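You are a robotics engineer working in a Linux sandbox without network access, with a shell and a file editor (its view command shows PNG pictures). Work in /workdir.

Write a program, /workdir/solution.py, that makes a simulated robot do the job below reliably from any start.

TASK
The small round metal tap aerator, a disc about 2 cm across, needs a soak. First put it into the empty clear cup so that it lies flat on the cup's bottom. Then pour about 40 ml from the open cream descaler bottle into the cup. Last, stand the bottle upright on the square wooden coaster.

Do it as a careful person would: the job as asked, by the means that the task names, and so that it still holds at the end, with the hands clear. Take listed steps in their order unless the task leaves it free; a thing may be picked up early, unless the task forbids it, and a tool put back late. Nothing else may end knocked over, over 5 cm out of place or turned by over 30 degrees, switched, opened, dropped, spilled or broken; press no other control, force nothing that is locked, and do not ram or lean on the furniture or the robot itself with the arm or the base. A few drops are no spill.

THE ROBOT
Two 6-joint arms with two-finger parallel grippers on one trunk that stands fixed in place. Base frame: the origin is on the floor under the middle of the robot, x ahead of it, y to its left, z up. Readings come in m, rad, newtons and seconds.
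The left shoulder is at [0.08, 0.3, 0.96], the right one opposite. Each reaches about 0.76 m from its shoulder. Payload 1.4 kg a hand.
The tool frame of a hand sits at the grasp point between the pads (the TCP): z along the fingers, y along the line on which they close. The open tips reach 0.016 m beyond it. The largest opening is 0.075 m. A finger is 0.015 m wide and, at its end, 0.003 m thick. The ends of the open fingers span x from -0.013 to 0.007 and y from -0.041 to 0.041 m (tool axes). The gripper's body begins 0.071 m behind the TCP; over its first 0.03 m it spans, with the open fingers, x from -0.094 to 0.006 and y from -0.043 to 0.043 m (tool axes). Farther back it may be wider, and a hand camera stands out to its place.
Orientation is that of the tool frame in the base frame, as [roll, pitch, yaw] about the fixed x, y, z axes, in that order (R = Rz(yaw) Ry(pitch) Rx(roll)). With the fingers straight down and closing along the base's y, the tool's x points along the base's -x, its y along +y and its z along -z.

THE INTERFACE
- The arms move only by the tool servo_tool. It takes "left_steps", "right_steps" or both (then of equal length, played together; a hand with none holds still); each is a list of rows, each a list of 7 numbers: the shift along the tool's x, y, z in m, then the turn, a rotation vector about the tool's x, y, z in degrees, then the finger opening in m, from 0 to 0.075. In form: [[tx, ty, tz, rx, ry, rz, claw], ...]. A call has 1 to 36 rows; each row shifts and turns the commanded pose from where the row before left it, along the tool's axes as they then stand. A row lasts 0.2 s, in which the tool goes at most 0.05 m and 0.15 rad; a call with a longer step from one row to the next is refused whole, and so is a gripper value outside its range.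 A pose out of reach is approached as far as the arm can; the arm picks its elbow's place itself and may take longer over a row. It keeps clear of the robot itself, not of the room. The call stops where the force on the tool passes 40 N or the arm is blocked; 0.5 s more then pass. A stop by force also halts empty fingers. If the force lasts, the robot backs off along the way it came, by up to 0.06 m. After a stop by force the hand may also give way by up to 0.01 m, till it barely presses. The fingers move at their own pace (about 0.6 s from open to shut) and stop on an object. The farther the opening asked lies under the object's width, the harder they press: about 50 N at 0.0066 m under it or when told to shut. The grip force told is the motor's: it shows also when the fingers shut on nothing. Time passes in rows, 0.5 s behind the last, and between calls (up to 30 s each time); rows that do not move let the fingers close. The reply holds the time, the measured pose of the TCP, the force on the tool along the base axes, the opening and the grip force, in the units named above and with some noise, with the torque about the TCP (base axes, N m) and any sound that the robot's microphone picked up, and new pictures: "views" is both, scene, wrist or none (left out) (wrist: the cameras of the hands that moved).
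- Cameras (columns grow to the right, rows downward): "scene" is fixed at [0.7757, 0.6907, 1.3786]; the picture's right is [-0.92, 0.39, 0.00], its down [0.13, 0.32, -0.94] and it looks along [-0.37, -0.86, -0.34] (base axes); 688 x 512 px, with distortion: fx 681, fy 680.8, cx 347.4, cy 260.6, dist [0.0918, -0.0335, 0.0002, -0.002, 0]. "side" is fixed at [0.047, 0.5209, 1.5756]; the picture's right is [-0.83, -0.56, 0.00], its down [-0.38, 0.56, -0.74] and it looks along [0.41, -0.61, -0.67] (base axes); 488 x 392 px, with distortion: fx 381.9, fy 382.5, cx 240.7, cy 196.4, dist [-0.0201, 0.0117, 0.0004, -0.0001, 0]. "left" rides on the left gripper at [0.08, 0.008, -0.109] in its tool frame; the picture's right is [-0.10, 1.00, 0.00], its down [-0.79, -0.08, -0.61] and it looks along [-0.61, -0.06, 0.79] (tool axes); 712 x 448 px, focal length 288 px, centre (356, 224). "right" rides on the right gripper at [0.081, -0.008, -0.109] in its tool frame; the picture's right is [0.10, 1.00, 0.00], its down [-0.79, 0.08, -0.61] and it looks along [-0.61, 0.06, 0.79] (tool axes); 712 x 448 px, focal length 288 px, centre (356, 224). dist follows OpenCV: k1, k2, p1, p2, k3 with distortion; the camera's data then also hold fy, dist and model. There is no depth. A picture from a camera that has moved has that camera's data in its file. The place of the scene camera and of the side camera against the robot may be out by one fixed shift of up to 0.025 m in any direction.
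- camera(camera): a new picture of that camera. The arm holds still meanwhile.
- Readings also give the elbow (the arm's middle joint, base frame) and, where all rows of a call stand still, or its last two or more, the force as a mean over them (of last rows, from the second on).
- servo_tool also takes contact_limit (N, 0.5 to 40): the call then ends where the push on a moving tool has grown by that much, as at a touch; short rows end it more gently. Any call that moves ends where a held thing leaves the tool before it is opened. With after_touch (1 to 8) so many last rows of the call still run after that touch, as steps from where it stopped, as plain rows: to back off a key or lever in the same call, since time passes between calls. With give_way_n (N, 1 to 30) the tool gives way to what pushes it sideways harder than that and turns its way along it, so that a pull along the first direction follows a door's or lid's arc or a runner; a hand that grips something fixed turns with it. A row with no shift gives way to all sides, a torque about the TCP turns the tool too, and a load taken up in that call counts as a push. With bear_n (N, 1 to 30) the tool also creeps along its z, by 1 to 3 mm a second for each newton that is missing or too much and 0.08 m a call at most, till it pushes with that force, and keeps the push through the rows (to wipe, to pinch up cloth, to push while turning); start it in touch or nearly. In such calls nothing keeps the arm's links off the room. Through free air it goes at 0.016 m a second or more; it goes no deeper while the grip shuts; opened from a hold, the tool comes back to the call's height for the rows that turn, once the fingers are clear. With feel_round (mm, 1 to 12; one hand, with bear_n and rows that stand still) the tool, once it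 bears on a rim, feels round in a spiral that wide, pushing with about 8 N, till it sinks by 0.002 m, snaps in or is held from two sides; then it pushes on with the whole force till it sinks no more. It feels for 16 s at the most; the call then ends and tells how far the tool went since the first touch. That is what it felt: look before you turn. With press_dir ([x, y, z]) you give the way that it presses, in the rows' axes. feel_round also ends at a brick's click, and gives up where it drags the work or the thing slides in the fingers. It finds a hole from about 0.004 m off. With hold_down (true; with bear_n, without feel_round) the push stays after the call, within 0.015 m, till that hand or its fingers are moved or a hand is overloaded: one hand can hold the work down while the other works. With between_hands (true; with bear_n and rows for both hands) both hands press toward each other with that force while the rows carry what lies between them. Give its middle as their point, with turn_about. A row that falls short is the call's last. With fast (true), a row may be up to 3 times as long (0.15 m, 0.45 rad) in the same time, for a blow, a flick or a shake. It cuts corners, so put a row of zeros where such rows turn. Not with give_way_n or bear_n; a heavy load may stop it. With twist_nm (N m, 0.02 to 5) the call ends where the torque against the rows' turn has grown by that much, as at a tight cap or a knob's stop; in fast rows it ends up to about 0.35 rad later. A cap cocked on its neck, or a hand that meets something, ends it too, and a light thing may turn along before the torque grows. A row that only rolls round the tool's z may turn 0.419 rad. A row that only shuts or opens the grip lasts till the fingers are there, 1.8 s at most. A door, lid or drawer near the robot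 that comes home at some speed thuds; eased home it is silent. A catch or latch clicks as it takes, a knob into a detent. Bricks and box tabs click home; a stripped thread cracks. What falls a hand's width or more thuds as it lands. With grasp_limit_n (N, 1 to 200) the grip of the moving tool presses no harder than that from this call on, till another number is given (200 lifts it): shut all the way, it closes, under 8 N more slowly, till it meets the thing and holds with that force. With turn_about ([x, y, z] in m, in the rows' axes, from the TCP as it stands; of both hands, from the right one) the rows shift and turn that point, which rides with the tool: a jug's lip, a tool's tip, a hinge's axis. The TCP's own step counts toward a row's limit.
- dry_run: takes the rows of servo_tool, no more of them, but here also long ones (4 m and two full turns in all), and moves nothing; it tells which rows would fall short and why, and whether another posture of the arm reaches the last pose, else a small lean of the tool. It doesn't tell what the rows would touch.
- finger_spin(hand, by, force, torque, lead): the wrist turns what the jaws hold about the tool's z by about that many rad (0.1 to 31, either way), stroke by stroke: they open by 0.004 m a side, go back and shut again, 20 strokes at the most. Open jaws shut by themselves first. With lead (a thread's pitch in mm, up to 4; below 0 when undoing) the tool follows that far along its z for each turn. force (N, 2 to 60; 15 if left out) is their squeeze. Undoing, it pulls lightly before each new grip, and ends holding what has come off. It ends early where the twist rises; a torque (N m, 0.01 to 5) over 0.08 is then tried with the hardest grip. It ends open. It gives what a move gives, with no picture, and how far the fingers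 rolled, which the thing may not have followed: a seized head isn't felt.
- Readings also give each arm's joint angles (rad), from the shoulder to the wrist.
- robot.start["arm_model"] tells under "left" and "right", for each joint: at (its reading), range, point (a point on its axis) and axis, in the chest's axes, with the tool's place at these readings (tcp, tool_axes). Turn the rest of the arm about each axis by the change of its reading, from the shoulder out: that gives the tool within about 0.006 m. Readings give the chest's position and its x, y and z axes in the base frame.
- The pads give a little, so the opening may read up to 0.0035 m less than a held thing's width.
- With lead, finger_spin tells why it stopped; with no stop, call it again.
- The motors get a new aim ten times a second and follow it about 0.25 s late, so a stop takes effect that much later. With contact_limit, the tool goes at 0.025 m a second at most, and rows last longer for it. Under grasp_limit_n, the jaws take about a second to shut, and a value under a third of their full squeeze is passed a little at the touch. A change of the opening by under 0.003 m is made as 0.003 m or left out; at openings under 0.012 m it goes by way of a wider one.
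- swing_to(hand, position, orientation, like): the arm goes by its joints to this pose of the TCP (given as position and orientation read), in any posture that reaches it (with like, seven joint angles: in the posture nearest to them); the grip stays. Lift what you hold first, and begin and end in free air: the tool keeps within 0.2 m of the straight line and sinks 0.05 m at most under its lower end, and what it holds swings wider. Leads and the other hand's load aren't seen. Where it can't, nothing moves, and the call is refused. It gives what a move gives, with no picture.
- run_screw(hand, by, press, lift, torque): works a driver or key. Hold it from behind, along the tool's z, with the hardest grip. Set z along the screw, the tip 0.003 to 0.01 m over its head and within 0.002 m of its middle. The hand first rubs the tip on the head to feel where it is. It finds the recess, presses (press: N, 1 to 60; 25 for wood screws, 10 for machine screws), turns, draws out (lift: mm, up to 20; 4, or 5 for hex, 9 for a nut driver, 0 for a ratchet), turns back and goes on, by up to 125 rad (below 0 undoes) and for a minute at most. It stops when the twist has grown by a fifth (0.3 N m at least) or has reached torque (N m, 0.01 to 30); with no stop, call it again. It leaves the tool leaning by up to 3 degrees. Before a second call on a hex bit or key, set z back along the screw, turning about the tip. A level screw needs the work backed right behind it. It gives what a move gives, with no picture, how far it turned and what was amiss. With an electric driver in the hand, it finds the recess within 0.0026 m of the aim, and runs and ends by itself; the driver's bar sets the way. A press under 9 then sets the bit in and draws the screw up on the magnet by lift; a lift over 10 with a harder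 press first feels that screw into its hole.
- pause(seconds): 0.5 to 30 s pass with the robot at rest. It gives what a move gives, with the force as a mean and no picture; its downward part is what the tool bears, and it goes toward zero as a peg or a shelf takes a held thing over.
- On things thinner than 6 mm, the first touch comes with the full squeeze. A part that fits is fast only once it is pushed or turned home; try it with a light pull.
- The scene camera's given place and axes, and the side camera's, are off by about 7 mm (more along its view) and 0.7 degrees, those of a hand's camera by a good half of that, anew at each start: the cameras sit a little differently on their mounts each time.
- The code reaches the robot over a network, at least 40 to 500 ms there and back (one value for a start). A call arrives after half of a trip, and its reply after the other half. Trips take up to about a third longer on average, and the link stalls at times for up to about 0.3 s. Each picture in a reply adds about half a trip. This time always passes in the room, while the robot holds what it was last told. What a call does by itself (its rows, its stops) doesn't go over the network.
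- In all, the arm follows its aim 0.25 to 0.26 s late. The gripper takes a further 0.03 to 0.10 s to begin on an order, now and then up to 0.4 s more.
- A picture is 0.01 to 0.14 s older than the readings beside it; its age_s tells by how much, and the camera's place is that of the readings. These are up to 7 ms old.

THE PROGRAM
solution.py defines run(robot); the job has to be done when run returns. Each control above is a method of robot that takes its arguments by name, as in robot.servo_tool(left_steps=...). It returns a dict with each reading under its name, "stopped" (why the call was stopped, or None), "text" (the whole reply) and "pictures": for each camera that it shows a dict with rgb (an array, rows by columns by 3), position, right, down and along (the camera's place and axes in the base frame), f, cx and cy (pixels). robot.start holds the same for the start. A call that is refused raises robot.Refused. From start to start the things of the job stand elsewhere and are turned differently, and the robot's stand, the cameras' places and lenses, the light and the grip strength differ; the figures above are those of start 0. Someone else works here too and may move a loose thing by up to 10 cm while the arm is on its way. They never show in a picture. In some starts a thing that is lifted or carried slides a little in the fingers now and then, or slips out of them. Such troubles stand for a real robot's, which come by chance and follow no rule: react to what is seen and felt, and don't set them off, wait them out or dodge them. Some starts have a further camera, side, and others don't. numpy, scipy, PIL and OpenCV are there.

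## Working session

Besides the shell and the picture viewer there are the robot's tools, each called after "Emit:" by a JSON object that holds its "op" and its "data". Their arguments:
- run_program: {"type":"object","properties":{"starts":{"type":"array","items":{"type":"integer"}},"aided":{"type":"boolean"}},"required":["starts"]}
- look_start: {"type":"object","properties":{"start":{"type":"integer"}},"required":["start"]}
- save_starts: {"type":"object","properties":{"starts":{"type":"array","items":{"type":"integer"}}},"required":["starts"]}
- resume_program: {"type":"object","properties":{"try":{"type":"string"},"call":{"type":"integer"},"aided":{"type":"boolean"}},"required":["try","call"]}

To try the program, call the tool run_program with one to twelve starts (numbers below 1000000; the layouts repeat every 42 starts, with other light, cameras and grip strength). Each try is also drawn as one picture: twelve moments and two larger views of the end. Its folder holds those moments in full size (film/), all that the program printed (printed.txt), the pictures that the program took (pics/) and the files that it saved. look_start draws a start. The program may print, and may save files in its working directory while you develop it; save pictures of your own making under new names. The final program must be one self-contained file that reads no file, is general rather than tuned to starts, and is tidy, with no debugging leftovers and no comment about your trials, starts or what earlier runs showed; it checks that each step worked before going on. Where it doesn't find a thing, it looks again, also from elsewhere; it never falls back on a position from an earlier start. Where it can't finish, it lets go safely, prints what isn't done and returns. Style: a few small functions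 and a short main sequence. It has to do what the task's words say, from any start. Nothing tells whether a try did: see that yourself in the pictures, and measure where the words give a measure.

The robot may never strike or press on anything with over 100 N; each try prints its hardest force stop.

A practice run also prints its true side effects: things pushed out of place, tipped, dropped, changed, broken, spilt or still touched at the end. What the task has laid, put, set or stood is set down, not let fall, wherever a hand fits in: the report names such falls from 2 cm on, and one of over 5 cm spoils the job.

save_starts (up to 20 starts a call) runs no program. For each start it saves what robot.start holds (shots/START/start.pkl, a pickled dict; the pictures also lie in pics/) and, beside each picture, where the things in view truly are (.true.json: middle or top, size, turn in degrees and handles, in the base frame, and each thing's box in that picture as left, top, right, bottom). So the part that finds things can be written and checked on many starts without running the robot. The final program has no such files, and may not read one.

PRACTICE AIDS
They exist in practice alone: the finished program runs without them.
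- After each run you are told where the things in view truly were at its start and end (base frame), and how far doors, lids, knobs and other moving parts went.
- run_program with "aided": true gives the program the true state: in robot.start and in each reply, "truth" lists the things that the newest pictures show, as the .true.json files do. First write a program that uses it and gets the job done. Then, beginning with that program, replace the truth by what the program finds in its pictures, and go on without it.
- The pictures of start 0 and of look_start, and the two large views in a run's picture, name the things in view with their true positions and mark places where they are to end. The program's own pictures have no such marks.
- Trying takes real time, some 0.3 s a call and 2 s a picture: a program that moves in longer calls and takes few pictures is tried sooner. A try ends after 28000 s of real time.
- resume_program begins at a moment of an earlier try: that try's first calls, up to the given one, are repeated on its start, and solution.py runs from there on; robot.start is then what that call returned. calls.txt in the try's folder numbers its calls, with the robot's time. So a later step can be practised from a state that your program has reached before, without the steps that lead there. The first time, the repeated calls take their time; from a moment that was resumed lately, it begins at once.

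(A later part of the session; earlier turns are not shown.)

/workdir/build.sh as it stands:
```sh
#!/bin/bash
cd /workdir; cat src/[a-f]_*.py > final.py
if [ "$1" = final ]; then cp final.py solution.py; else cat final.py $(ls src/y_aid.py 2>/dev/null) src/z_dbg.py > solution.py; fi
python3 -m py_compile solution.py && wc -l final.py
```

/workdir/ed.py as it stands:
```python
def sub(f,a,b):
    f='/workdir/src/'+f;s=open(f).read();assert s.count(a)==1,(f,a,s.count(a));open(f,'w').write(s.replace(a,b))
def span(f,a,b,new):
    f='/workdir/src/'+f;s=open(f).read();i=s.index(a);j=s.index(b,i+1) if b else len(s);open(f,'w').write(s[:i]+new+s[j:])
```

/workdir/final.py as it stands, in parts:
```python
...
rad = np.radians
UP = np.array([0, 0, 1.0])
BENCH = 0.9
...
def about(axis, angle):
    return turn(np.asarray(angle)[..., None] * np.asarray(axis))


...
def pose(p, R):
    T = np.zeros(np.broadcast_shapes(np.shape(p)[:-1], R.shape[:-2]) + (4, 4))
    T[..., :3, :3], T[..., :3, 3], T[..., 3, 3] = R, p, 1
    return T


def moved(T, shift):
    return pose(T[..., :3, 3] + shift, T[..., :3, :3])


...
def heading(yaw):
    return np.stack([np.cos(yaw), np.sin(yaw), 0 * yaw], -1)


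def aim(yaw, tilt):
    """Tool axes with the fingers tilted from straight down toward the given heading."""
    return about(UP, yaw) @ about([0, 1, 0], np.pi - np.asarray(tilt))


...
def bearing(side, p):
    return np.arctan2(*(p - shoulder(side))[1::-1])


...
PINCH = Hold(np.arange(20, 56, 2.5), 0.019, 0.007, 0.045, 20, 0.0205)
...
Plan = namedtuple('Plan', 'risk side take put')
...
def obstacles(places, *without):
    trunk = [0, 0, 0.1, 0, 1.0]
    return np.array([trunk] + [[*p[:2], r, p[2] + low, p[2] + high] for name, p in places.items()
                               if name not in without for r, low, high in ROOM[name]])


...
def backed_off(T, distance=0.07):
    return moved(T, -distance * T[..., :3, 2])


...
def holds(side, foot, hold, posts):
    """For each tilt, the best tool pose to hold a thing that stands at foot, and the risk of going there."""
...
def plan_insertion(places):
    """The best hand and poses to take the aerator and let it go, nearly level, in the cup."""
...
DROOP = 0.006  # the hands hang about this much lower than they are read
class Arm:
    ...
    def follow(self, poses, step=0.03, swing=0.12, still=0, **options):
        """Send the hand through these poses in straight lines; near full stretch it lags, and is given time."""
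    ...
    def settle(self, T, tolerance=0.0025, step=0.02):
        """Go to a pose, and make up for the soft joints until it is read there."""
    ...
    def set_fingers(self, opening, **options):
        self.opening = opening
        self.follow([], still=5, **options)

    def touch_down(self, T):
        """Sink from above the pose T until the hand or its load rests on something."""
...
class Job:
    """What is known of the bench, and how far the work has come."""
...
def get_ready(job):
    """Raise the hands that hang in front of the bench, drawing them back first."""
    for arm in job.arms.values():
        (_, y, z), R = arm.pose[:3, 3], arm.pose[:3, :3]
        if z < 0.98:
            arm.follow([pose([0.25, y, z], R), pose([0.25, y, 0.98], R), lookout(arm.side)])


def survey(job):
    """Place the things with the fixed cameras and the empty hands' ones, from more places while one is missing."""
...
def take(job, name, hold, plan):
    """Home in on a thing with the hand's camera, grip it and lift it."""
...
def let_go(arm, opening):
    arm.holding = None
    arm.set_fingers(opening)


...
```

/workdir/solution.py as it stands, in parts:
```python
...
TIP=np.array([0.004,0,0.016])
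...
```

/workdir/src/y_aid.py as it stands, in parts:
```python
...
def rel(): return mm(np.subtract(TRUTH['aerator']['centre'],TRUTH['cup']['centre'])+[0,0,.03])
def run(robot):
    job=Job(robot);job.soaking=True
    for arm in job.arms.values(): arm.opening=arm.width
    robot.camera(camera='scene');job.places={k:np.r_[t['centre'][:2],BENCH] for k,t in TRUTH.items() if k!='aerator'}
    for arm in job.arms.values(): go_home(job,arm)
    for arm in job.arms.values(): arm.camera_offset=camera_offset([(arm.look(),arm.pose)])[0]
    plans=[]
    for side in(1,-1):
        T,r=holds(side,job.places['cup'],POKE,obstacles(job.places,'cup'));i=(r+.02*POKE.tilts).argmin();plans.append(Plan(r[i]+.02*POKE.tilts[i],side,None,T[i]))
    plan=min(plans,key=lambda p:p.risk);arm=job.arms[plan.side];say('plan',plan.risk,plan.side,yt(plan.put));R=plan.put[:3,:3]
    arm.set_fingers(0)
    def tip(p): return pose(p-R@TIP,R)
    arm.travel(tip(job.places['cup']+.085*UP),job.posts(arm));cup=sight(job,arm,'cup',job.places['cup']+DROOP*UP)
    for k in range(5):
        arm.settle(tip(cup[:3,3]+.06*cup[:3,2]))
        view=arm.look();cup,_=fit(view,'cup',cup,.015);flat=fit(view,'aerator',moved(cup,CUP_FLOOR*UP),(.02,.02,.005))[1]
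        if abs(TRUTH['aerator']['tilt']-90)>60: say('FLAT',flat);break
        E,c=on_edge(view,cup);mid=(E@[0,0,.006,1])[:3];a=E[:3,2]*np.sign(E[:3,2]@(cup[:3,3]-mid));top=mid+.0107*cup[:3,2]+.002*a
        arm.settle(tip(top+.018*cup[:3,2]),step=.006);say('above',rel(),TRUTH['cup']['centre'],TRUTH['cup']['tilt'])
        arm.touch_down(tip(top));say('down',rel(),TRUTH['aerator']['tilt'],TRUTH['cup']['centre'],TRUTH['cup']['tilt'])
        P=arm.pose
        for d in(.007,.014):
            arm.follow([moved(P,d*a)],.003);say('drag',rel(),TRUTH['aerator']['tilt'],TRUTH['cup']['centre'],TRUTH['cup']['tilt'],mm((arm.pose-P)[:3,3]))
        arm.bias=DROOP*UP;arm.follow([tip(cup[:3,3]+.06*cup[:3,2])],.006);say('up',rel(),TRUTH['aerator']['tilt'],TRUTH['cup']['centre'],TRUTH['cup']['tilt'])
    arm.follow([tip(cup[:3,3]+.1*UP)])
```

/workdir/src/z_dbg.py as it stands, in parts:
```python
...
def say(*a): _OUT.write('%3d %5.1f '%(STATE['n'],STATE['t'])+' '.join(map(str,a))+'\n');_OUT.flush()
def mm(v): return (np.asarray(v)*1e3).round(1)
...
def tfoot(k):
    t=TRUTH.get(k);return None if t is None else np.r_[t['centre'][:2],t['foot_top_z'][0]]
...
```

```bash
cd /workdir; cat runs/024*/out.txt | cut -c1-260 | grep -v "MOVED\|camera_off"
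```

```text
  2  92.5 travel (1 calls) left to [0.331 0.244 1.158] -23/33 err [-0.6  0.1  4.8]
  3  94.3 set_fingers (1 calls) left 0.075 -> 0.0749
  4  97.3 travel (1 calls) right to [ 0.331 -0.244  1.158] 23/33 err [-4.3 -0.6  5.6]
  5  99.4 set_fingers (1 calls) right 0.075 -> 0.0749
  7  99.4 plan 0.4 -1 [ 0.446 -0.062  0.942] 31/20
  8 107.3 set_fingers (1 calls) right 0.000 -> 0.0000
  9 111.5 travel (1 calls) right to [ 0.447 -0.062  1.001] 31/20 err [-4.4 -2.2  8.5]
 10 111.5 fit#0 cup 1.87 moved [-10.8  -4.7  -3.1] lean [ 2.3 -2.5] vs truth [-10.8  -4.7   2.9] tilt 0
 14 117.2 settle (4 calls) right err [-0.1  0.2  2.6] bias [7.8 2.2 1. ]
 15 117.2 fit#1 cup 1.96 moved [ 3.5 -0.2 -2.8] lean [ 4.1 -4.2] vs truth [-7.3 -5.   0.2] tilt 0
 15 117.2 fit#2 aerator 1.28 moved [3.3 3.1 0.1] lean [ 2.4 -4.1] vs truth [-11.1  -9.9   4.3] tilt 90
 15 117.2 edge#3 2.10 [ 7.2  5.1 15.4] [-0.72 -0.69 -0.03] true [ 7.  8. 14.] {'name': 'tap aerator', 'centre': [0.455, -0.053, 0.914], 'size': [0.022, 0.021, 0.012], 'yaw': -44.0, 'tilt': 90, 'foot_top_z': [0.9, 0.929]}
 17 121.1 Traceback (most recent call last):
  File "solution.py", line 1137, in run
    try: _run(Spy(robot))
         ~~~~^^^^^^^^^^^^
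  File "solution.py", line 1059, in run
    arm.settle(tip(top+.018*cup[:3,2]),step=.006);say('above',rel(),TRUTH['cup']['centre'],TRUTH['cup']['tilt'])
    ~~~~~~~~~~^^^^^^^^^^^^^^^^^^^^^^^^^^^^^^^^^^^
  File "solution.py", line 1110, in g
    n=STATE['n'];r=f(*a,**k);say(name,'(%d calls)'%(STATE['n']-n),fmt(r,*a,**k));return r
                                                                  ~~~^^^^^^^^^^
TypeError: <lambda>() got an unexpected keyword argument 'step'
```

```bash
cd /workdir; sed -i 's/,step=.006);say/,.0025,.006);say/' src/y_aid.py; ./build.sh; grep MOVED runs/024*/out.txt
```

```text
1029 final.py
```

Emit:
{"op": "resume_program", "data": {"try": "019_start2", "call": 42, "aided": true}}

```text
start 2: the program ran to its end; ended at 248 s after 112 calls; force stops 0; side effects: none; picture: runs/025_start2/film.png
truly, at the start (base frame, m): tap aerator middle [0.484, 0.037, 0.906], turned 58.0 degrees; dosing cup middle [0.452, -0.062, 0.93], turned 83.0 degrees; descaler bottle middle [0.651, -0.279, 0.965], turned -108.0 degrees; split wooden coaster middle [0.481, -0.269, 0.906], turned -68.0 degrees; touch-up paint tray middle [0.48, 0.41, 0.91], turned -90.0 degrees; paint pad middle [0.48, 0.111, 0.927], turned -90.0 degrees; right tool drawer middle [0.586, -0.28, 0.761], slid to 0.0 (shut 0.0, open 0.336); left tool drawer middle [0.586, 0.38, 0.761], slid to 0.0 (shut 0.0, open 0.336); trimmer battery middle [0.53, 0.55, 0.932], turned -90.0 degrees; pressure sprayer middle [0.58, -0.51, 1.006], turned -90.0 degrees; glue gun middle [0.719, 0.3, 0.915], turned -90.0 degrees; sprayer vent key middle [0.626, -0.509, 1.056], slid to -0.0 (shut 0.0, open 0.003); sprayer pump handle middle [0.58, -0.509, 1.141], slid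 to -0.0 (shut 0.0, open 0.09); sprayer thumb trigger middle [0.58, -0.571, 1.105], slid to -0.0 (shut 0.0, open 0.003)
truly, at the end (base frame, m): tap aerator middle [0.421, -0.055, 0.914], turned -19.0 degrees; dosing cup middle [0.415, -0.066, 0.93], turned 103.0 degrees; descaler bottle middle [0.651, -0.279, 0.965], turned -108.0 degrees; split wooden coaster middle [0.481, -0.269, 0.906], turned -68.0 degrees; paint pad middle [0.48, 0.111, 0.927], turned -90.0 degrees; touch-up paint tray middle [0.48, 0.41, 0.91], turned -90.0 degrees; descaler cap middle [0.75, -0.08, 0.91], turned 0.0 degrees; right tool drawer middle [0.586, -0.28, 0.761], slid to 0.0 (shut 0.0, open 0.336); glue gun switch middle [0.672, 0.312, 0.935], turned to -0.0 degrees (shut 0.0, open 40.0); trimmer battery middle [0.53, 0.55, 0.932], turned -90.0 degrees; lantern middle [0.82, 0.1, 0.966], turned 0.0 degrees; glue gun middle [0.719, 0.3, 0.915], turned -90.0 degrees; lantern switch middle [0.837, 0.052, 0.928], turned to 0.0 degrees (shut 0.0, open 40.0); rechargeable battery middle [0.85, -0.02, 0.925], turned 0.0 degrees
truly, parts that move: right tool drawer slides from 0 (shut) to 336 (open) mm: 0 at the start, 0 to 0 on the way, 0 at the end; left tool drawer slides from 0 (shut) to 336 (open) mm: 0 at the start, 0 to 0 on the way, 0 at the end; sprayer vent key slides from 0 (shut) to 3 (open) mm: -0 at the start, -0 to -0 on the way, -0 at the end; sprayer pump handle slides from 0 (shut) to 90 (open) mm: -0 at the start, -0 to -0 on the way, -0 at the end; sprayer thumb trigger slides from 0 (shut) to 3 (open) mm: -0 at the start, -0 to -0 on the way, -0 at the end; glue gun switch turns from 0 (shut) to 40 (open) degrees: -0 at the start, -0 to -0 on the way, -0 at the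 end; lantern switch turns from 0 (shut) to 40 (open) degrees: 0 at the start, 0 to 0 on the way, 0 at the end
```

```bash
cd /workdir; cat runs/025*/out.txt | cut -c1-160 | grep -v "MOVED\|camera_off" | tail -n +7
```

```text
  9 111.6 travel (1 calls) right to [ 0.447 -0.062  1.001] 31/20 err [-3.9 -2.5  7.8]
 10 111.6 fit#0 cup 1.81 moved [-10.3  -4.5  -3.7] lean [ 2.3 -2.3] vs truth [-10.3  -4.5   2.3] tilt 0
 14 117.2 settle (4 calls) right err [-0.7  0.   2.6] bias [6.6 2.4 0.8]
 15 117.2 fit#1 cup 1.86 moved [ 2.6 -0.7 -1.6] lean [ 3.8 -3.8] vs truth [-7.7 -5.2  0.6] tilt 0
 15 117.2 fit#2 aerator 1.49 moved [ 4.7  3.1 -0.2] lean [-2.2 -1.1] vs truth [-10.  -10.1   4.5] tilt 90
 15 117.2 edge#3 2.25 [ 6.8  5.4 15.1] [-0.72 -0.69 -0.  ] true [ 7.  8. 14.] {'name': 'tap aerator', 'centre': [0.455, -0.053, 0.914], 'size': [0.022, 0.021, 0
 20 124.3 settle (5 calls) right err [0.6 0.1 1.7] bias [5.3 0.9 4.6]
 20 124.3 above [ 7.  8. 14.] [0.448, -0.061, 0.93] 0
 32 139.4 touch_down (12 calls) right err [ 1.1  0.4 -7. ] bias [ 4.4  1.8 -9.4]
 32 139.4 down [ 7.  7. 14.] 90 [0.449, -0.06, 0.93] 0
 33 140.7 drag [ 7.  7. 14.] 90 [0.449, -0.06, 0.93] 0 [ 0.4 -0.9 -0.1]
 34 142.2 drag [ 7.  7. 15.] 90 [0.449, -0.06, 0.93] 0 [ 0.1 -1.6 -0.5]
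 35 145.1 up [ 7.  8. 14.] 90 [0.441, -0.062, 0.93] 0
 38 148.3 settle (3 calls) right err [-0.7 -0.1 -0.6] bias [ 7.   1.2 -1.2]
 39 148.3 fit#4 cup 1.96 moved [-3.8  0.3 -4.1] lean [ 3.4 -3.4] vs truth [-4.5 -3.9 -3.5] tilt 0
 39 148.3 fit#5 aerator 1.32 moved [ 4.8  3.7 -0.2] lean [-0.1 -1.1] vs truth [-6.7 -8.3  0.4] tilt 90
 39 148.3 edge#6 2.10 [ 7.1  6.2 16.2] [-0.64 -0.77 -0.02] true [ 7.  8. 14.] {'name': 'tap aerator', 'centre': [0.448, -0.054, 0.914], 'size': [0.022, 0.021, 0
 41 152.1 settle (2 calls) right err [ 0.5  0.  -2.2] bias [ 4.1  2.6 -4.7]
 41 152.1 above [ 7.  8. 14.] [0.441, -0.062, 0.93] 0
 49 162.1 touch_down (8 calls) right err [ 0.5  0.6 -3.3] bias [  4.6   2.2 -10.4]
 49 162.1 down [ 7.  8. 14.] 90 [0.443, -0.059, 0.93] 0
 50 163.6 drag [ 7.  8. 14.] 90 [0.443, -0.059, 0.93] 0 [ 0.5 -1.2 -0.4]
 51 165.1 drag [ 6.  7. 15.] 100 [0.443, -0.059, 0.93] 0 [-1.3 -4.5 -0.8]
 52 167.8 up [ 6. 11. 14.] 90 [0.437, -0.06, 0.93] 0
 55 171.0 settle (3 calls) right err [-0.5  0.2 -0.9] bias [ 6.9  2.5 -0.9]
 56 171.0 fit#7 cup 1.98 moved [-3.7  2.4 -0. ] lean [ 3.4 -3.4] vs truth [-4.2 -3.6 -3.5] tilt 0
 56 171.0 fit#8 aerator 0.75 moved [2.4 6.1 0.2] lean [ 3.1 -0.6] vs truth [-7.7 -8.4  0.6] tilt 90
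 56 171.0 edge#9 1.94 [ 6.3  8.6 16.7] [-0.52 -0.85 -0.06] true [ 6. 11. 14.] {'name': 'tap aerator', 'centre': [0.443, -0.049, 0.914], 'size': [0.022, 0.021, 0
 58 174.9 settle (2 calls) right err [ 1.3 -0.  -0.6] bias [ 5.2  2.5 -3.9]
 58 174.9 above [ 6. 11. 14.] [0.437, -0.06, 0.93] 0
 66 184.9 touch_down (8 calls) right err [ 0.8  0.6 -3.2] bias [ 4.1  1.7 -9.7]
 66 184.9 down [ 6. 10. 14.] 90 [0.439, -0.056, 0.93] 0
 67 186.4 drag [ 6. 10. 14.] 90 [0.439, -0.056, 0.93] 0 [ 0.8 -2.2 -0.6]
 68 187.8 drag [ 5.  8. 15.] 103 [0.439, -0.056, 0.93] 0 [-1.4 -5.9 -1. ]
 69 190.6 up [ 5. 12. 14.] 90 [0.434, -0.056, 0.93] 0
 72 193.8 settle (3 calls) right err [-1.3 -1.2 -1.8] bias [ 6.1  1.1 -2.1]
 73 193.8 fit#10 cup 1.97 moved [-5.3 -0.3  3. ] lean [ 5.2 -1.9] vs truth [-6.4 -7.9 -0.6] tilt 0
 73 193.8 fit#11 aerator 0.91 moved [  0.6 -11.2  -0.2] lean [-0.5  2.2] vs truth [-10.8 -31.1   3.3] tilt 90
 73 193.8 edge#12 0.97 [ 1.1  2.  15. ] [-0.21 -0.98 -0.05] true [ 5. 12. 14.] {'name': 'tap aerator', 'centre': [0.439, -0.044, 0.914], 'size': [0.022, 0.021, 
 76 198.7 settle (3 calls) right err [ 0.8  0.6 -0. ] bias [4.2 2.5 6.4]
 76 198.7 above [ 5. 12. 14.] [0.434, -0.056, 0.93] 0
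 88 213.7 touch_down (12 calls) right err [ 2.3  1.  -8.5] bias [ 3.7  0.9 -6.1]
 88 213.7 down [ 6. 12. 14.] 90 [0.434, -0.056, 0.93] 0
 89 215.0 drag [ 6. 12. 15.] 91 [0.434, -0.056, 0.93] 0 [ 1.7 -2.6 -0.4]
 90 216.4 drag [ 6. 13. 15.] 92 [0.433, -0.057, 0.931] 3 [ 0.4 -6.2 -1.3]
 91 219.3 up [ 5. 12. 14.] 90 [0.427, -0.061, 0.93] 0
 94 222.5 settle (3 calls) right err [-0.3  0.2 -0.4] bias [ 5.6  2.7 -1.1]
 95 222.5 fit#13 cup 2.07 moved [-6.3  0.7 -3.4] lean [ 3.4 -2.1] vs truth [-5.8 -2.2 -3.9] tilt 0
 95 222.5 fit#14 aerator 0.92 moved [  1.7 -12.4  -0.3] lean [ 1.5 -0.9] vs truth [ -9.1 -26.6  -0.3] tilt 90
 95 222.5 edge#15 1.20 [  1.3 -11.5  13.9] [-0.99  0.14 -0.01] true [ 5. 12. 14.] {'name': 'tap aerator', 'centre': [0.432, -0.049, 0.914], 'size': [0.022, 0.02
 97 226.8 settle (2 calls) right err [ 0.9  1.6 -2.1] bias [4.6 0.9 3.5]
 97 226.8 above [ 5. 12. 14.] [0.427, -0.061, 0.93] 0
108 240.6 touch_down (11 calls) right err [ 2.5  1.5 -5.5] bias [ 2.9 -1.  -9.1]
108 240.6 down [ 5. 11. 14.] 90 [0.424, -0.062, 0.93] 0
109 241.9 drag [ 6. 11. 15.] 90 [0.424, -0.062, 0.93] 0 [-0.5  1.7  0. ]
110 243.4 drag [ 7. 12. 15.] 92 [0.421, -0.063, 0.933] 6 [-7.   1.9 -0.3]
111 246.2 up [ 6. 11. 14.] 90 [0.415, -0.066, 0.93] 0
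```

```bash
cd /workdir; python3 - <<'E'
from ed import *
span('y_aid.py',"        for d in(.007","    arm.follow([tip(cup[:3,3]+.1*UP)])","""        for d in np.arange(.01,.04,.005):
            arm.follow([moved(P,d*a)],.005);say('drag',rel(),TRUTH['aerator']['tilt'],TRUTH['cup']['centre'],TRUTH['cup']['tilt'],mm((arm.pose-P)[:3,3]))
            if (arm.pose-P)[:3,3]@a>.012: break
        arm.bias[2]=DROOP;arm.follow([moved(arm.pose,.012*UP),tip(cup[:3,3]+.06*cup[:3,2])],.006);say('up',rel(),TRUTH['aerator']['tilt'],TRUTH['cup']['centre'],TRUTH['cup']['tilt'])
""")
E
./build.sh
```

```text
1029 final.py
```

Emit:
{"op": "resume_program", "data": {"try": "019_start2", "call": 42, "aided": true}}

```text
start 2: the program ran to its end; ended at 147 s after 36 calls; force stops 0; side effects: none; picture: runs/026_start2/film.png
truly, at the start (base frame, m): tap aerator middle [0.484, 0.037, 0.906], turned 58.0 degrees; dosing cup middle [0.452, -0.062, 0.93], turned 83.0 degrees; descaler bottle middle [0.651, -0.279, 0.965], turned -108.0 degrees; split wooden coaster middle [0.481, -0.269, 0.906], turned -68.0 degrees; touch-up paint tray middle [0.48, 0.41, 0.91], turned -90.0 degrees; paint pad middle [0.48, 0.111, 0.927], turned -90.0 degrees; right tool drawer middle [0.586, -0.28, 0.761], slid to 0.0 (shut 0.0, open 0.336); left tool drawer middle [0.586, 0.38, 0.761], slid to 0.0 (shut 0.0, open 0.336); trimmer battery middle [0.53, 0.55, 0.932], turned -90.0 degrees; pressure sprayer middle [0.58, -0.51, 1.006], turned -90.0 degrees; glue gun middle [0.719, 0.3, 0.915], turned -90.0 degrees; sprayer vent key middle [0.626, -0.509, 1.056], slid to -0.0 (shut 0.0, open 0.003); sprayer pump handle middle [0.58, -0.509, 1.141], slid to -0.0 (shut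 0.0, open 0.09); sprayer thumb trigger middle [0.58, -0.571, 1.105], slid to -0.0 (shut 0.0, open 0.003)
truly, at the end (base frame, m): tap aerator middle [0.437, -0.067, 0.91], turned -83.0 degrees; dosing cup middle [0.442, -0.062, 0.93], turned 85.0 degrees; descaler bottle middle [0.651, -0.279, 0.965], turned -108.0 degrees; split wooden coaster middle [0.481, -0.269, 0.906], turned -68.0 degrees; paint pad middle [0.48, 0.111, 0.927], turned -90.0 degrees; descaler cap middle [0.75, -0.08, 0.91], turned 0.0 degrees; touch-up paint tray middle [0.48, 0.41, 0.91], turned -90.0 degrees; right tool drawer middle [0.586, -0.28, 0.761], slid to 0.0 (shut 0.0, open 0.336); glue gun switch middle [0.672, 0.312, 0.935], turned to -0.0 degrees (shut 0.0, open 40.0); lantern middle [0.82, 0.1, 0.966], turned 0.0 degrees; lantern switch middle [0.837, 0.052, 0.928], turned to 0.0 degrees (shut 0.0, open 40.0); rechargeable battery middle [0.85, -0.02, 0.925], turned 0.0 degrees; trimmer battery middle [0.53, 0.55, 0.932], turned -90.0 degrees; rechargeable battery middle [0.85, 0.02, 0.925], turned 0.0 degrees; glue gun middle [0.719, 0.3, 0.915], turned -90.0 degrees
truly, parts that move: right tool drawer slides from 0 (shut) to 336 (open) mm: 0 at the start, 0 to 0 on the way, 0 at the end; left tool drawer slides from 0 (shut) to 336 (open) mm: 0 at the start, 0 to 0 on the way, 0 at the end; sprayer vent key slides from 0 (shut) to 3 (open) mm: -0 at the start, -0 to -0 on the way, -0 at the end; sprayer pump handle slides from 0 (shut) to 90 (open) mm: -0 at the start, -0 to -0 on the way, -0 at the end; sprayer thumb trigger slides from 0 (shut) to 3 (open) mm: -0 at the start, -0 to -0 on the way, -0 at the end; glue gun switch turns from 0 (shut) to 40 (open) degrees: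 -0 at the start, -0 to -0 on the way, -0 at the end; lantern switch turns from 0 (shut) to 40 (open) degrees: 0 at the start, 0 to 0 on the way, 0 at the end
```

Emit:
{"op": "resume_program", "data": {"try": "019_start12", "call": 40, "aided": true}}

```text
start 12: the program ran to its end; ended at 225 s after 121 calls; force stops 0; side effects: none; picture: runs/027_start12/film.png
truly, at the start (base frame, m): tap aerator middle [0.687, 0.137, 0.906], turned -90.0 degrees; dosing cup middle [0.525, -0.035, 0.93], turned 12.0 degrees; descaler bottle middle [0.694, -0.066, 0.965], turned -49.0 degrees; split wooden coaster middle [0.522, -0.171, 0.906], turned -54.0 degrees; touch-up paint tray middle [0.53, 0.41, 0.91], turned -90.0 degrees; paint pad middle [0.53, 0.184, 0.927], turned -90.0 degrees; right tool drawer middle [0.636, -0.28, 0.761], slid to 0.0 (shut 0.0, open 0.336); left tool drawer middle [0.636, 0.38, 0.761], slid to 0.0 (shut 0.0, open 0.336); pressure sprayer middle [0.63, -0.437, 1.006], turned -90.0 degrees; trimmer battery middle [0.58, 0.55, 0.932], turned -90.0 degrees; glue gun switch middle [0.722, 0.312, 0.935], turned to -0.0 degrees (shut 0.0, open 40.0); glue gun middle [0.769, 0.3, 0.915], turned -90.0 degrees; sprayer vent key middle [0.676, -0.436, 1.056], slid to -0.0 (shut 0.0, open 0.003); sprayer pump handle middle [0.63, -0.436, 1.141], slid to -0.0 (shut 0.0, open 0.09); glue gun trigger middle [0.772, 0.317, 0.915], slid to -0.0 (shut 0.0, open 0.014); sprayer thumb trigger middle [0.63, -0.498, 1.105], slid to -0.0 (shut 0.0, open 0.003)
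truly, at the end (base frame, m): tap aerator middle [0.495, -0.056, 0.914], turned 132.0 degrees; dosing cup middle [0.507, -0.047, 0.93], turned 11.0 degrees; descaler bottle middle [0.694, -0.066, 0.965], turned -49.0 degrees; split wooden coaster middle [0.522, -0.171, 0.906], turned -54.0 degrees; paint pad middle [0.53, 0.184, 0.927], turned -90.0 degrees; descaler cap middle [0.8, -0.08, 0.91], turned 0.0 degrees; touch-up paint tray middle [0.53, 0.41, 0.91], turned -90.0 degrees; right tool drawer middle [0.636, -0.28, 0.761], slid to 0.0 (shut 0.0, open 0.336); lantern middle [0.87, 0.1, 0.966], turned 0.0 degrees; pressure sprayer middle [0.63, -0.437, 1.006], turned -90.0 degrees; lantern switch middle [0.887, 0.052, 0.928], turned to 0.0 degrees (shut 0.0, open 40.0); rechargeable battery middle [0.9, -0.02, 0.925], turned 0.0 degrees; rechargeable battery middle [0.9, 0.02, 0.925], turned 0.0 degrees; sprayer pump handle middle [0.63, -0.436, 1.141], slid to -0.0 (shut 0.0, open 0.09); sprayer vent key middle [0.676, -0.436, 1.056], slid to -0.0 (shut 0.0, open 0.003); lantern battery bay spring contact middle [0.904, 0.077, 0.958], slid to -0.0 (shut 0.0, open 0.004)
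truly, parts that move: right tool drawer slides from 0 (shut) to 336 (open) mm: 0 at the start, 0 to 0 on the way, 0 at the end; left tool drawer slides from 0 (shut) to 336 (open) mm: 0 at the start, 0 to 0 on the way, 0 at the end; glue gun switch turns from 0 (shut) to 40 (open) degrees: -0 at the start, -0 to -0 on the way, -0 at the end; sprayer vent key slides from 0 (shut) to 3 (open) mm: -0 at the start, -0 to -0 on the way, -0 at the end; sprayer pump handle slides from 0 (shut) to 90 (open) mm: -0 at the start, -0 to -0 on the way, -0 at the end; glue gun trigger slides from 0 (shut) to 14 (open) mm: -0 at the start, -0 to -0 on the way, -0 at the end; sprayer thumb trigger slides from 0 (shut) to 3 (open) mm: -0 at the start, -0 to -0 on the way, -0 at the end; lantern switch turns from 0 (shut) to 40 (open) degrees: 0 at the start, 0 to 0 on the way, 0 at the end
```

```bash
cd /workdir; for r in 026 027; do cat runs/$r*/out.txt | cut -c1-130 | grep -v "MOVED\|camera_off\|settle\|fit#" | tail -n +5; done
```

```text
  7  99.4 plan 0.4 -1 [ 0.446 -0.062  0.942] 31/20
  8 107.3 set_fingers (1 calls) right 0.000 -> 0.0000
  9 111.5 travel (1 calls) right to [ 0.447 -0.062  1.001] 31/20 err [-5.7 -3.4  8.3]
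 15 117.1 edge#3 2.16 [ 7.4  5.1 15.4] [-0.73 -0.69 -0.02] true [ 7.  8. 14.] {'name': 'tap aerator', 'centre': [0.455, -0.053, 0.
 17 120.9 above [ 7.  8. 14.] [0.448, -0.061, 0.93] 0
 26 132.2 touch_down (9 calls) right err [ 1.1  0.6 -6.1] bias [  4.8   2.  -10. ]
 26 132.2 down [ 7.  7. 14.] 90 [0.449, -0.06, 0.93] 0
 27 133.5 drag [ 7.  7. 14.] 91 [0.449, -0.06, 0.93] 0 [-0.1 -1.7 -0.1]
 28 134.8 drag [ 6.  7. 15.] 97 [0.449, -0.06, 0.93] 0 [-1.6 -3.6 -0.3]
 29 136.0 drag [ 6.  6. 15.] 100 [0.448, -0.06, 0.931] 1 [-2.7 -4.8 -0.1]
 30 137.3 drag [ 6.  5. 17.] 115 [0.446, -0.061, 0.932] 5 [-7.  -8.3  0. ]
 31 138.6 drag [ 6.  5. 16.] 118 [0.445, -0.062, 0.933] 6 [ -8.5 -10.3   0.1]
 32 141.7 up [-5. -5. 10.] 180 [0.442, -0.062, 0.93] 0
 35 143.8 FLAT 2.2935068607330322
  7  88.7 plan 0.6069404495476892 -1 [ 0.522 -0.036  0.942] 29/29
  8  91.5 set_fingers (1 calls) right 0.000 -> 0.0000
  9  97.0 travel (1 calls) right to [ 0.52  -0.037  1.001] 29/29 err [ 0.1 -0.9 11.6]
 12  99.9 edge#3 2.75 [-7.1 -6.  16.1] [-0.76 -0.65  0.01] true [-6. -5. 14.] {'name': 'tap aerator', 'centre': [0.518, -0.04, 0.9
 13 102.7 above [-6. -5. 14.] [0.524, -0.035, 0.93] 0
 23 112.5 touch_down (10 calls) right err [ 4.5  2.2 -0.8] bias [-3.1 -1.9 -8.2]
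 23 112.5 down [-4. -4. 15.] 84 [0.521, -0.037, 0.931] 3
 24 113.7 drag [-7. -5. 14.] 90 [0.523, -0.037, 0.93] 0 [ 5.9  5.1 -1.4]
 25 114.7 drag [-7. -5. 14.] 90 [0.523, -0.037, 0.93] 0 [ 9.6  6.9 -4.5]
 26 115.7 drag [-7. -5. 14.] 90 [0.523, -0.037, 0.93] 0 [13.8  9.8 -2.9]
 27 118.8 up [-7. -5. 14.] 90 [0.523, -0.037, 0.93] 0
 32 125.2 edge#6 2.59 [-7.4 -6.4 16.1] [-0.76 -0.65  0.  ] true [-7. -5. 14.] {'name': 'tap aerator', 'centre': [0.516, -0.042, 0.
 35 128.9 above [-7. -6. 14.] [0.522, -0.037, 0.93] 0
 52 145.7 touch_down (17 calls) right err [ 6.1  3.2 -4.5] bias [ -9.6  -4.7 -24.9]
 52 145.7 down [-8. -6. 13.] 95 [0.517, -0.041, 0.932] 5
 53 147.1 drag [-9. -6. 14.] 90 [0.521, -0.039, 0.93] 0 [7. 5. 1.]
 54 148.1 drag [-9. -7. 14.] 90 [0.524, -0.036, 0.93] 0 [10.2  7.9  1. ]
 55 151.2 up [-9. -7. 14.] 90 [0.522, -0.037, 0.93] 0
 59 155.2 edge#9 2.74 [-9.5 -7.4 16. ] [-0.76 -0.65  0.  ] true [-9. -7. 14.] {'name': 'tap aerator', 'centre': [0.513, -0.044, 0.
 62 159.1 above [-9. -7. 14.] [0.521, -0.037, 0.93] 0
 76 172.7 touch_down (14 calls) right err [ 1.4  1.3 -4.7] bias [ -8.3  -3.1 -16.6]
 76 172.7 down [-9. -6. 12.] 100 [0.513, -0.043, 0.934] 10
 77 173.9 drag [-11.  -8.  14.] 91 [0.517, -0.04, 0.931] 1 [8.9 6.4 1.3]
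 78 174.8 drag [-12.  -8.  14.] 90 [0.518, -0.04, 0.93] 0 [10.   6.8  1.3]
 79 177.8 up [-11.  -9.  14.] 90 [0.513, -0.041, 0.93] 0
 83 181.8 edge#12 2.75 [-10.9  -9.   16. ] [-0.75 -0.67  0.01] true [-11.  -9.  14.] {'name': 'tap aerator', 'centre': [0.502, -0.
 85 184.9 above [-11.  -9.  14.] [0.513, -0.041, 0.93] 0
100 199.6 touch_down (15 calls) right err [ 2.8  2.  -6.1] bias [ -9.8  -4.7 -21.1]
100 199.6 down [-7. -7. 11.] 103 [0.504, -0.048, 0.935] 13
101 200.9 drag [-11.  -8.  14.] 90 [0.511, -0.045, 0.93] 0 [13.4  8.2  2.5]
102 204.1 up [-11.  -8.  14.] 90 [0.51, -0.045, 0.93] 0
106 206.4 edge#15 2.79 [-11.5  -9.2  16. ] [-0.73 -0.69 -0.  ] true [-11.  -8.  14.] {'name': 'tap aerator', 'centre': [0.499, -0.
108 209.5 above [-11.  -8.  15.] [0.508, -0.046, 0.93] 1
116 217.2 touch_down (8 calls) right err [ 5.2  2.8 -0.3] bias [-3.6 -3.  -8.7]
116 217.2 down [-7. -6. 15.] 82 [0.504, -0.049, 0.932] 6
117 218.6 drag [-10.  -8.  14.] 93 [0.505, -0.048, 0.931] 3 [ 4.7  3.1 -1.3]
118 219.6 drag [-12.  -9.  14.] 90 [0.507, -0.047, 0.93] 0 [10.   6.3 -3.8]
119 220.6 drag [-12.  -9.  14.] 90 [0.507, -0.047, 0.93] 0 [13.3 10.1 -4. ]
120 223.0 up [-12.  -9.  14.] 90 [0.507, -0.047, 0.93] 0
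```

```bash
cd /workdir; cp src/y_aid.py poke_exp.py; cat > src/y_aid.py <<'E'

def run(robot):
    job=Job(robot);get_ready(job);survey(job);home=tfoot('aerator');side=plan_insertion(job.places).side;arm=job.arms[side];TIP=np.array([0.004,0,0.016])
    for k in range(24):
        tilt,h,slant=[(50,.05,0),(30,.05,0),(30,.03,6),(50,.04,0),(30,.05,6),(30,.03,0)][k%6]
        for n in range(4):
            if abs(TRUTH['aerator']['tilt']-90)>60: break
            c=np.array(TRUTH['aerator']['centre']);a=heading(rad(TRUTH['aerator']['yaw']+90));R=aim(bearing(side,c),rad(25));arm.set_fingers(0);arm.bias=DROOP*UP
            P=pose(c+err+.0107*UP-R@TIP,R);arm.settle(moved(P,.02*UP));arm.touch_down(P);arm.follow([moved(arm.pose,.04*a)],.005);arm.bias=DROOP*UP;arm.follow([moved(P,.06*UP)])
        f=job.places['aerator']=tfoot('aerator')*[1,1,0]+BENCH*UP
        T,r=holds(side,f,PINCH._replace(tilts=np.array([tilt])),obstacles(job.places,'aerator'))
        if r[0]>1.2: say('cannot',r);break
        try: take(job,'aerator',PINCH._replace(tilts=np.array([tilt])),Plan(0,side,T[0],None))
        except Setback as e: say(e);arm.set_fingers(.045);arm.follow([backed_off(arm.pose)]);continue
        err=(arm.pose@arm.grip@[0,0,.006,1])[:3]-TRUTH['aerator']['centre']
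        R=aim(np.arctan2(T[0,1,2],T[0,0,2]),rad(tilt+slant));arm.settle(pose(home+err+(h+.006)*UP-R@(arm.grip@[0,0,.006,1])[:3],R));b=TRUTH['aerator']
        let_go(arm,arm.width+.008);e=TRUTH['aerator'];say('DROP',tilt,slant,'h %d held %d -> %d'%((b['centre'][2]-.906)*1e3,b['tilt'],e['tilt']),mm(np.subtract(e['centre'],b['centre'])@about(UP,np.arctan2(R[1,2],R[0,2])))[:2])
        arm.follow([moved(arm.pose,.02*UP)])
E
./build.sh
```

```text
1029 final.py
```

Emit:
{"op": "run_program", "data": {"starts": [0], "aided": true}}

```text
start 0: the program ran to its end; ended at 667 s after 634 calls; force stops 0; side effects: none; picture: runs/028_start0/film.png
truly, at the start (base frame, m): tap aerator middle [0.425, -0.021, 0.906], turned 65.0 degrees; dosing cup middle [0.607, 0.037, 0.93], turned -147.0 degrees; descaler bottle middle [0.683, -0.151, 0.965], turned 32.0 degrees; split wooden coaster middle [0.538, -0.224, 0.906], turned 74.0 degrees; paint pad middle [0.43, 0.21, 0.927], turned -90.0 degrees; touch-up paint tray middle [0.43, 0.46, 0.91], turned -90.0 degrees; pressure sprayer middle [0.53, -0.411, 1.006], turned -90.0 degrees; right tool drawer middle [0.536, -0.23, 0.761], slid to 0.0 (shut 0.0, open 0.336); left tool drawer middle [0.536, 0.43, 0.761], slid to 0.0 (shut 0.0, open 0.336); glue gun switch middle [0.622, 0.362, 0.935], turned to -0.0 degrees (shut 0.0, open 40.0); sprayer vent key middle [0.576, -0.41, 1.056], slid to -0.0 (shut 0.0, open 0.003); glue gun middle [0.669, 0.35, 0.915], turned -90.0 degrees; sprayer pump handle middle [0.53, -0.41, 1.141], slid to -0.0 (shut 0.0, open 0.09); sprayer thumb trigger middle [0.53, -0.472, 1.105], slid to -0.0 (shut 0.0, open 0.003); glue gun trigger middle [0.672, 0.367,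 0.915], slid to -0.0 (shut 0.0, open 0.014); dish soap bottle flip lid middle [0.134, -0.682, 0.776], turned to -0.0 degrees (shut 0.0, open 150.0)
truly, at the end (base frame, m): tap aerator middle [0.424, -0.019, 0.906], turned 68.0 degrees; dosing cup middle [0.607, 0.037, 0.93], turned -147.0 degrees; descaler bottle middle [0.683, -0.151, 0.965], turned 32.0 degrees; split wooden coaster middle [0.538, -0.224, 0.906], turned 74.0 degrees; paint pad middle [0.43, 0.21, 0.927], turned -90.0 degrees; sprayer pump handle middle [0.53, -0.41, 1.141], slid to -0.0 (shut 0.0, open 0.09); descaler cap middle [0.7, -0.03, 0.91], turned 0.0 degrees; sprayer thumb trigger middle [0.53, -0.472, 1.105], slid to -0.0 (shut 0.0, open 0.003); pressure sprayer middle [0.53, -0.411, 1.006], turned -90.0 degrees; sprayer vent key middle [0.576, -0.41, 1.056], slid to -0.0 (shut 0.0, open 0.003); right tool drawer middle [0.536, -0.23, 0.761], slid to 0.0 (shut 0.0, open 0.336); lantern middle [0.77, 0.15, 0.966], turned 0.0 degrees; rechargeable battery middle [0.8, 0.03, 0.925], turned 0.0 degrees; lantern switch middle [0.787, 0.102, 0.928], turned to 0.0 degrees (shut 0.0, open 40.0); rechargeable battery middle [0.8, 0.07, 0.925], turned 0.0 degrees; lantern battery bay spring contact middle [0.804, 0.127, 0.958], slid to -0.0 (shut 0.0, open 0.004)
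truly, parts that move: right tool drawer slides from 0 (shut) to 336 (open) mm: 0 at the start, 0 to 0 on the way, 0 at the end; left tool drawer slides from 0 (shut) to 336 (open) mm: 0 at the start, 0 to 0 on the way, 0 at the end; glue gun switch turns from 0 (shut) to 40 (open) degrees: -0 at the start, -0 to -0 on the way, -0 at the end; sprayer vent key slides from 0 (shut) to 3 (open) mm: -0 at the start, -0 to -0 on the way, -0 at the end; sprayer pump handle slides from 0 (shut) to 90 (open) mm: -0 at the start, -0 to -0 on the way, -0 at the end; sprayer thumb trigger slides from 0 (shut) to 3 (open) mm: -0 at the start, -0 to -0 on the way, -0 at the end; glue gun trigger slides from 0 (shut) to 14 (open) mm: -0 at the start, -0 to -0 on the way, -0 at the end; dish soap bottle flip lid turns from 0 (shut) to 150 (open) degrees: -0 at the start, -0 to -0 on the way, -0 at the end
```

```bash
cd /workdir; cat runs/028*/out.txt | cut -c1-130 | grep  "DROP\|cannot\|Error\|missed"
```

```text
 40  63.1 DROP 50 0 h 49 held 4 -> 0 [0. 0.]
 66  90.3 DROP 30 0 h 51 held 1 -> 0 [0. 0.]
 91 115.3 DROP 30 6 h 33 held 4 -> 0 [5.7 1.1]
120 143.8 DROP 50 0 h 41 held 2 -> 0 [ 0.7 -0.8]
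146 170.9 DROP 30 6 h 49 held 2 -> 0 [-0.7 -0.7]
170 195.0 DROP 30 0 h 30 held 2 -> 0 [0. 0.]
198 224.4 DROP 50 0 h 49 held 2 -> 0 [0. 0.]
222 249.4 DROP 30 0 h 48 held 1 -> 0 [0. 0.]
247 274.5 DROP 30 6 h 33 held 4 -> 0 [4.3 1.2]
275 303.3 DROP 50 0 h 39 held 2 -> 0 [0.8 0.7]
299 328.5 DROP 30 6 h 52 held 2 -> 0 [7.4 5.2]
323 352.7 DROP 30 0 h 31 held 1 -> 0 [0. 0.]
352 381.5 DROP 50 0 h 49 held 2 -> 0 [ 1.3 -1.5]
376 406.1 DROP 30 0 h 50 held 1 -> 0 [0.7 0.7]
401 431.3 DROP 30 6 h 31 held 4 -> 0 [0. 0.]
429 459.2 DROP 50 0 h 42 held 3 -> 0 [-11.9  13.5]
455 485.2 DROP 30 6 h 52 held 4 -> 0 [ 9.9 -0.9]
479 509.0 DROP 30 0 h 33 held 1 -> 0 [0. 0.]
505 536.1 DROP 50 0 h 49 held 4 -> 0 [-3.2  5.2]
529 561.3 DROP 30 0 h 51 held 1 -> 0 [-4.7  3.9]
553 585.3 DROP 30 6 h 29 held 4 -> 0 [0. 0.]
581 613.9 DROP 50 0 h 39 held 4 -> 0 [-3.3  3.8]
609 641.6 DROP 30 6 h 50 held 4 -> 0 [16.7  5.2]
633 665.8 DROP 30 0 h 30 held 2 -> 0 [-1.4  0.1]
```

```bash
cd /workdir; cat > src/y_aid.py <<'E'

def run(robot):
    job=Job(robot);arm=min(job.arms.values(),key=lambda a:a.width);arm.opening=0
    def rel(): return np.subtract(TRUTH['aerator']['centre'],TRUTH['cup']['centre'])+[0,0,.03]
    robot.camera(camera=arm.name);way=heading(np.arctan2(arm.pose[1,2],arm.pose[0,2]));c0=np.array(TRUTH['cup']['centre'])
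    def show(tag): r=rel();say(tag,'fwd %d side %d z %d'%(r@way*1e3,r@np.cross(UP,way)*1e3,r[2]*1e3),'tilt',TRUTH['aerator']['tilt'],'cup',mm(TRUTH['cup']['centre']-c0),TRUTH['cup']['tilt'],'read',mm(arm.pose[:3,3]),'w %.4f'%arm.width)
    show('start');arm.bias=np.zeros(3);T=arm.pose;zs=[]
    for k in range(26):
        r=rel();T=moved(T,.6*(.003*way-r)*[1,1,0]*(r[2]>.042)-.003*UP*(k>2));arm.follow([T],still=1);show('down');zs.append(rel()[2])
        if np.linalg.norm(TRUTH['cup']['centre']-c0)>.004 or len(zs)>10 and zs[-5]-zs[-1]<.0015: break
    arm.set_fingers(arm.width+.004);show('let go')
    for z in(.01,.02,.03,.05): arm.follow([moved(T,z*UP)],.01);show('up')
E
./build.sh
```

```text
1029 final.py
```

Emit:
{"op": "resume_program", "data": {"try": "014_start5", "call": 40, "aided": true}}

```text
start 5: the program ran to its end; ended at 78 s after 22 calls; force stops 0; side effects: dose cup was pushed out of place; dose cup is still touched; picture: runs/029_start5/film.png
truly, at the start (base frame, m): tap aerator middle [0.591, 0.228, 0.906], turned -162.0 degrees; dosing cup middle [0.491, 0.092, 0.93], turned 99.0 degrees; descaler bottle middle [0.719, -0.106, 0.965], turned -155.0 degrees; split wooden coaster middle [0.599, -0.186, 0.906], turned -89.0 degrees; paint pad middle [0.53, 0.249, 0.927], turned -90.0 degrees; pressure sprayer middle [0.63, -0.372, 1.006], turned -90.0 degrees; touch-up paint tray middle [0.53, 0.56, 0.91], turned -90.0 degrees; right tool drawer middle [0.636, -0.13, 0.761], slid to 0.0 (shut 0.0, open 0.336); sprayer vent key middle [0.676, -0.371, 1.056], slid to -0.0 (shut 0.0, open 0.003); dish soap bottle flip lid middle [0.234, -0.582, 0.776], turned to -0.0 degrees (shut 0.0, open 150.0); sprayer thumb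 trigger middle [0.63, -0.433, 1.105], slid to -0.0 (shut 0.0, open 0.003); soap bar middle [0.219, -0.586, 0.973], turned 179.0 degrees; sprayer pump handle middle [0.63, -0.371, 1.141], slid to -0.0 (shut 0.0, open 0.09); left tool drawer middle [0.636, 0.53, 0.761], slid to 0.0 (shut 0.0, open 0.336); soap bar middle [0.216, -0.586, 1.0], turned -177.0 degrees; glue gun switch middle [0.722, 0.462, 0.935], turned to -0.0 degrees (shut 0.0, open 40.0)
truly, at the end (base frame, m): tap aerator middle [0.493, 0.091, 0.939], turned 166.0 degrees; dosing cup middle [0.484, 0.097, 0.96], turned 99.0 degrees; descaler bottle middle [0.719, -0.106, 0.965], turned -155.0 degrees; split wooden coaster middle [0.599, -0.186, 0.906], turned -89.0 degrees; paint pad middle [0.528, 0.249, 0.927], turned -90.0 degrees; descaler cap middle [0.8, 0.07, 0.91], turned 0.0 degrees; sprayer pump handle middle [0.63, -0.371, 1.141], slid to -0.0 (shut 0.0, open 0.09); right tool drawer middle [0.636, -0.13, 0.761], slid to 0.0 (shut 0.0, open 0.336); sprayer thumb trigger middle [0.63, -0.433, 1.105], slid to -0.0 (shut 0.0, open 0.003); pressure sprayer middle [0.63, -0.372, 1.006], turned -90.0 degrees; sprayer vent key middle [0.676, -0.371, 1.056], slid to -0.0 (shut 0.0, open 0.003); soap bar middle [0.216, -0.586, 1.0], turned -177.0 degrees; lantern middle [0.87, 0.25, 0.966], turned 0.0 degrees; lantern switch middle [0.887, 0.202, 0.928], turned to 0.0 degrees (shut 0.0, open 40.0); rechargeable battery middle [0.9, 0.13, 0.925], turned 0.0 degrees; rechargeable battery middle [0.9, 0.17, 0.925], turned 0.0 degrees
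truly, parts that move: right tool drawer slides from 0 (shut) to 336 (open) mm: 0 at the start, 0 to 0 on the way, 0 at the end; sprayer vent key slides from 0 (shut) to 3 (open) mm: -0 at the start, -0 to -0 on the way, -0 at the end; dish soap bottle flip lid turns from 0 (shut) to 150 (open) degrees: -0 at the start, -0 to -0 on the way, -0 at the end; sprayer thumb trigger slides from 0 (shut) to 3 (open) mm: -0 at the start, -0 to -0 on the way, -0 at the end; sprayer pump handle slides from 0 (shut) to 90 (open) mm: -0 at the start, -0 to -0 on the way, -0 at the end; left tool drawer slides from 0 (shut) to 336 (open) mm: 0 at the start, 0 to 0 on the way, 0 at the end; glue gun switch turns from 0 (shut) to 40 (open) degrees: -0 at the start, -0 to -0 on the way, -0 at the end; dish soap bottle flip lid turns from 0 (shut) to 150 (open) degrees: -0 at the start, -0 to -0 on the way, -0 at the end
```

Emit:
{"op": "resume_program", "data": {"try": "019_start11", "call": 40, "aided": true}}

```text
start 11: the program ran to its end; ended at 77 s after 17 calls; force stops 0; side effects: none; picture: runs/030_start11/film.png
truly, at the start (base frame, m): tap aerator middle [0.506, 0.165, 0.906], turned 114.0 degrees; dosing cup middle [0.452, -0.021, 0.93], turned -8.0 degrees; descaler bottle middle [0.614, -0.074, 0.965], turned 135.0 degrees; split wooden coaster middle [0.418, -0.132, 0.906], turned 122.0 degrees; paint pad middle [0.38, 0.258, 0.927], turned -90.0 degrees; touch-up paint tray middle [0.38, 0.51, 0.91], turned -90.0 degrees; pressure sprayer middle [0.48, -0.363, 1.006], turned -90.0 degrees; sprayer pump handle middle [0.48, -0.362, 1.141], slid to -0.0 (shut 0.0, open 0.09); soap bar middle [0.067, -0.706, 1.0], turned 179.0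 degrees; sprayer vent key middle [0.526, -0.362, 1.056], slid to -0.0 (shut 0.0, open 0.003); glue gun middle [0.619, 0.4, 0.915], turned -90.0 degrees; dish soap bottle flip lid middle [0.084, -0.632, 0.776], turned to -0.0 degrees (shut 0.0, open 150.0); soap bar middle [0.069, -0.776, 1.0], turned -177.0 degrees; glue gun trigger middle [0.622, 0.417, 0.915], slid to -0.0 (shut 0.0, open 0.014); left tool drawer middle [0.486, 0.48, 0.761], slid to 0.0 (shut 0.0, open 0.336); trimmer battery middle [0.43, 0.65, 0.932], turned -90.0 degrees
truly, at the end (base frame, m): tap aerator middle [0.443, -0.016, 0.91], turned 62.0 degrees; dosing cup middle [0.438, -0.011, 0.93], turned -14.0 degrees; descaler bottle middle [0.614, -0.074, 0.965], turned 135.0 degrees; split wooden coaster middle [0.418, -0.132, 0.906], turned 122.0 degrees; sprayer pump handle middle [0.48, -0.362, 1.141], slid to -0.0 (shut 0.0, open 0.09); descaler cap middle [0.65, 0.02, 0.91], turned 0.0 degrees; sprayer thumb trigger middle [0.48, -0.424, 1.105], slid to -0.0 (shut 0.0, open 0.003); sprayer vent key middle [0.526, -0.362, 1.056], slid to -0.0 (shut 0.0, open 0.003); pressure sprayer middle [0.48, -0.363, 1.006], turned -90.0 degrees; paint pad middle [0.38, 0.258, 0.927], turned -90.0 degrees; rechargeable battery middle [0.75, 0.08, 0.925], turned 0.0 degrees; rechargeable battery middle [0.75, 0.12, 0.925], turned 0.0 degrees; lantern switch middle [0.737, 0.152, 0.928], turned to 0.0 degrees (shut 0.0, open 40.0); lantern middle [0.72, 0.2, 0.966], turned 0.0 degrees; lantern battery bay spring contact middle [0.754, 0.177, 0.958], slid to -0.0 (shut 0.0, open 0.004); pipe coupling middle [0.784, -0.124, 1.01], turned -90.0 degrees
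truly, parts that move: sprayer pump handle slides from 0 (shut) to 90 (open) mm: -0 at the start, -0 to -0 on the way, -0 at the end; sprayer vent key slides from 0 (shut) to 3 (open) mm: -0 at the start, -0 to -0 on the way, -0 at the end; dish soap bottle flip lid turns from 0 (shut) to 150 (open) degrees: -0 at the start, -0 to -0 on the way, -0 at the end; glue gun trigger slides from 0 (shut) to 14 (open) mm: -0 at the start, -0 to -0 on the way, -0 at the end; left tool drawer slides from 0 (shut) to 336 (open) mm: 0 at the start, 0 to 0 on the way, 0 at the end; parts drawer e1 slides from 0 (shut) to 105 (open) mm: 0 at the start, 0 to 0 on the way, 0 at the end; parts drawer d1 slides from 0 (shut) to 105 (open) mm: 0 at the start, 0 to 0 on the way, 0 at the end; parts drawer e2 slides from 0 (shut) to 105 (open) mm: 0 at the start, 0 to 0 on the way, 0 at the end
```

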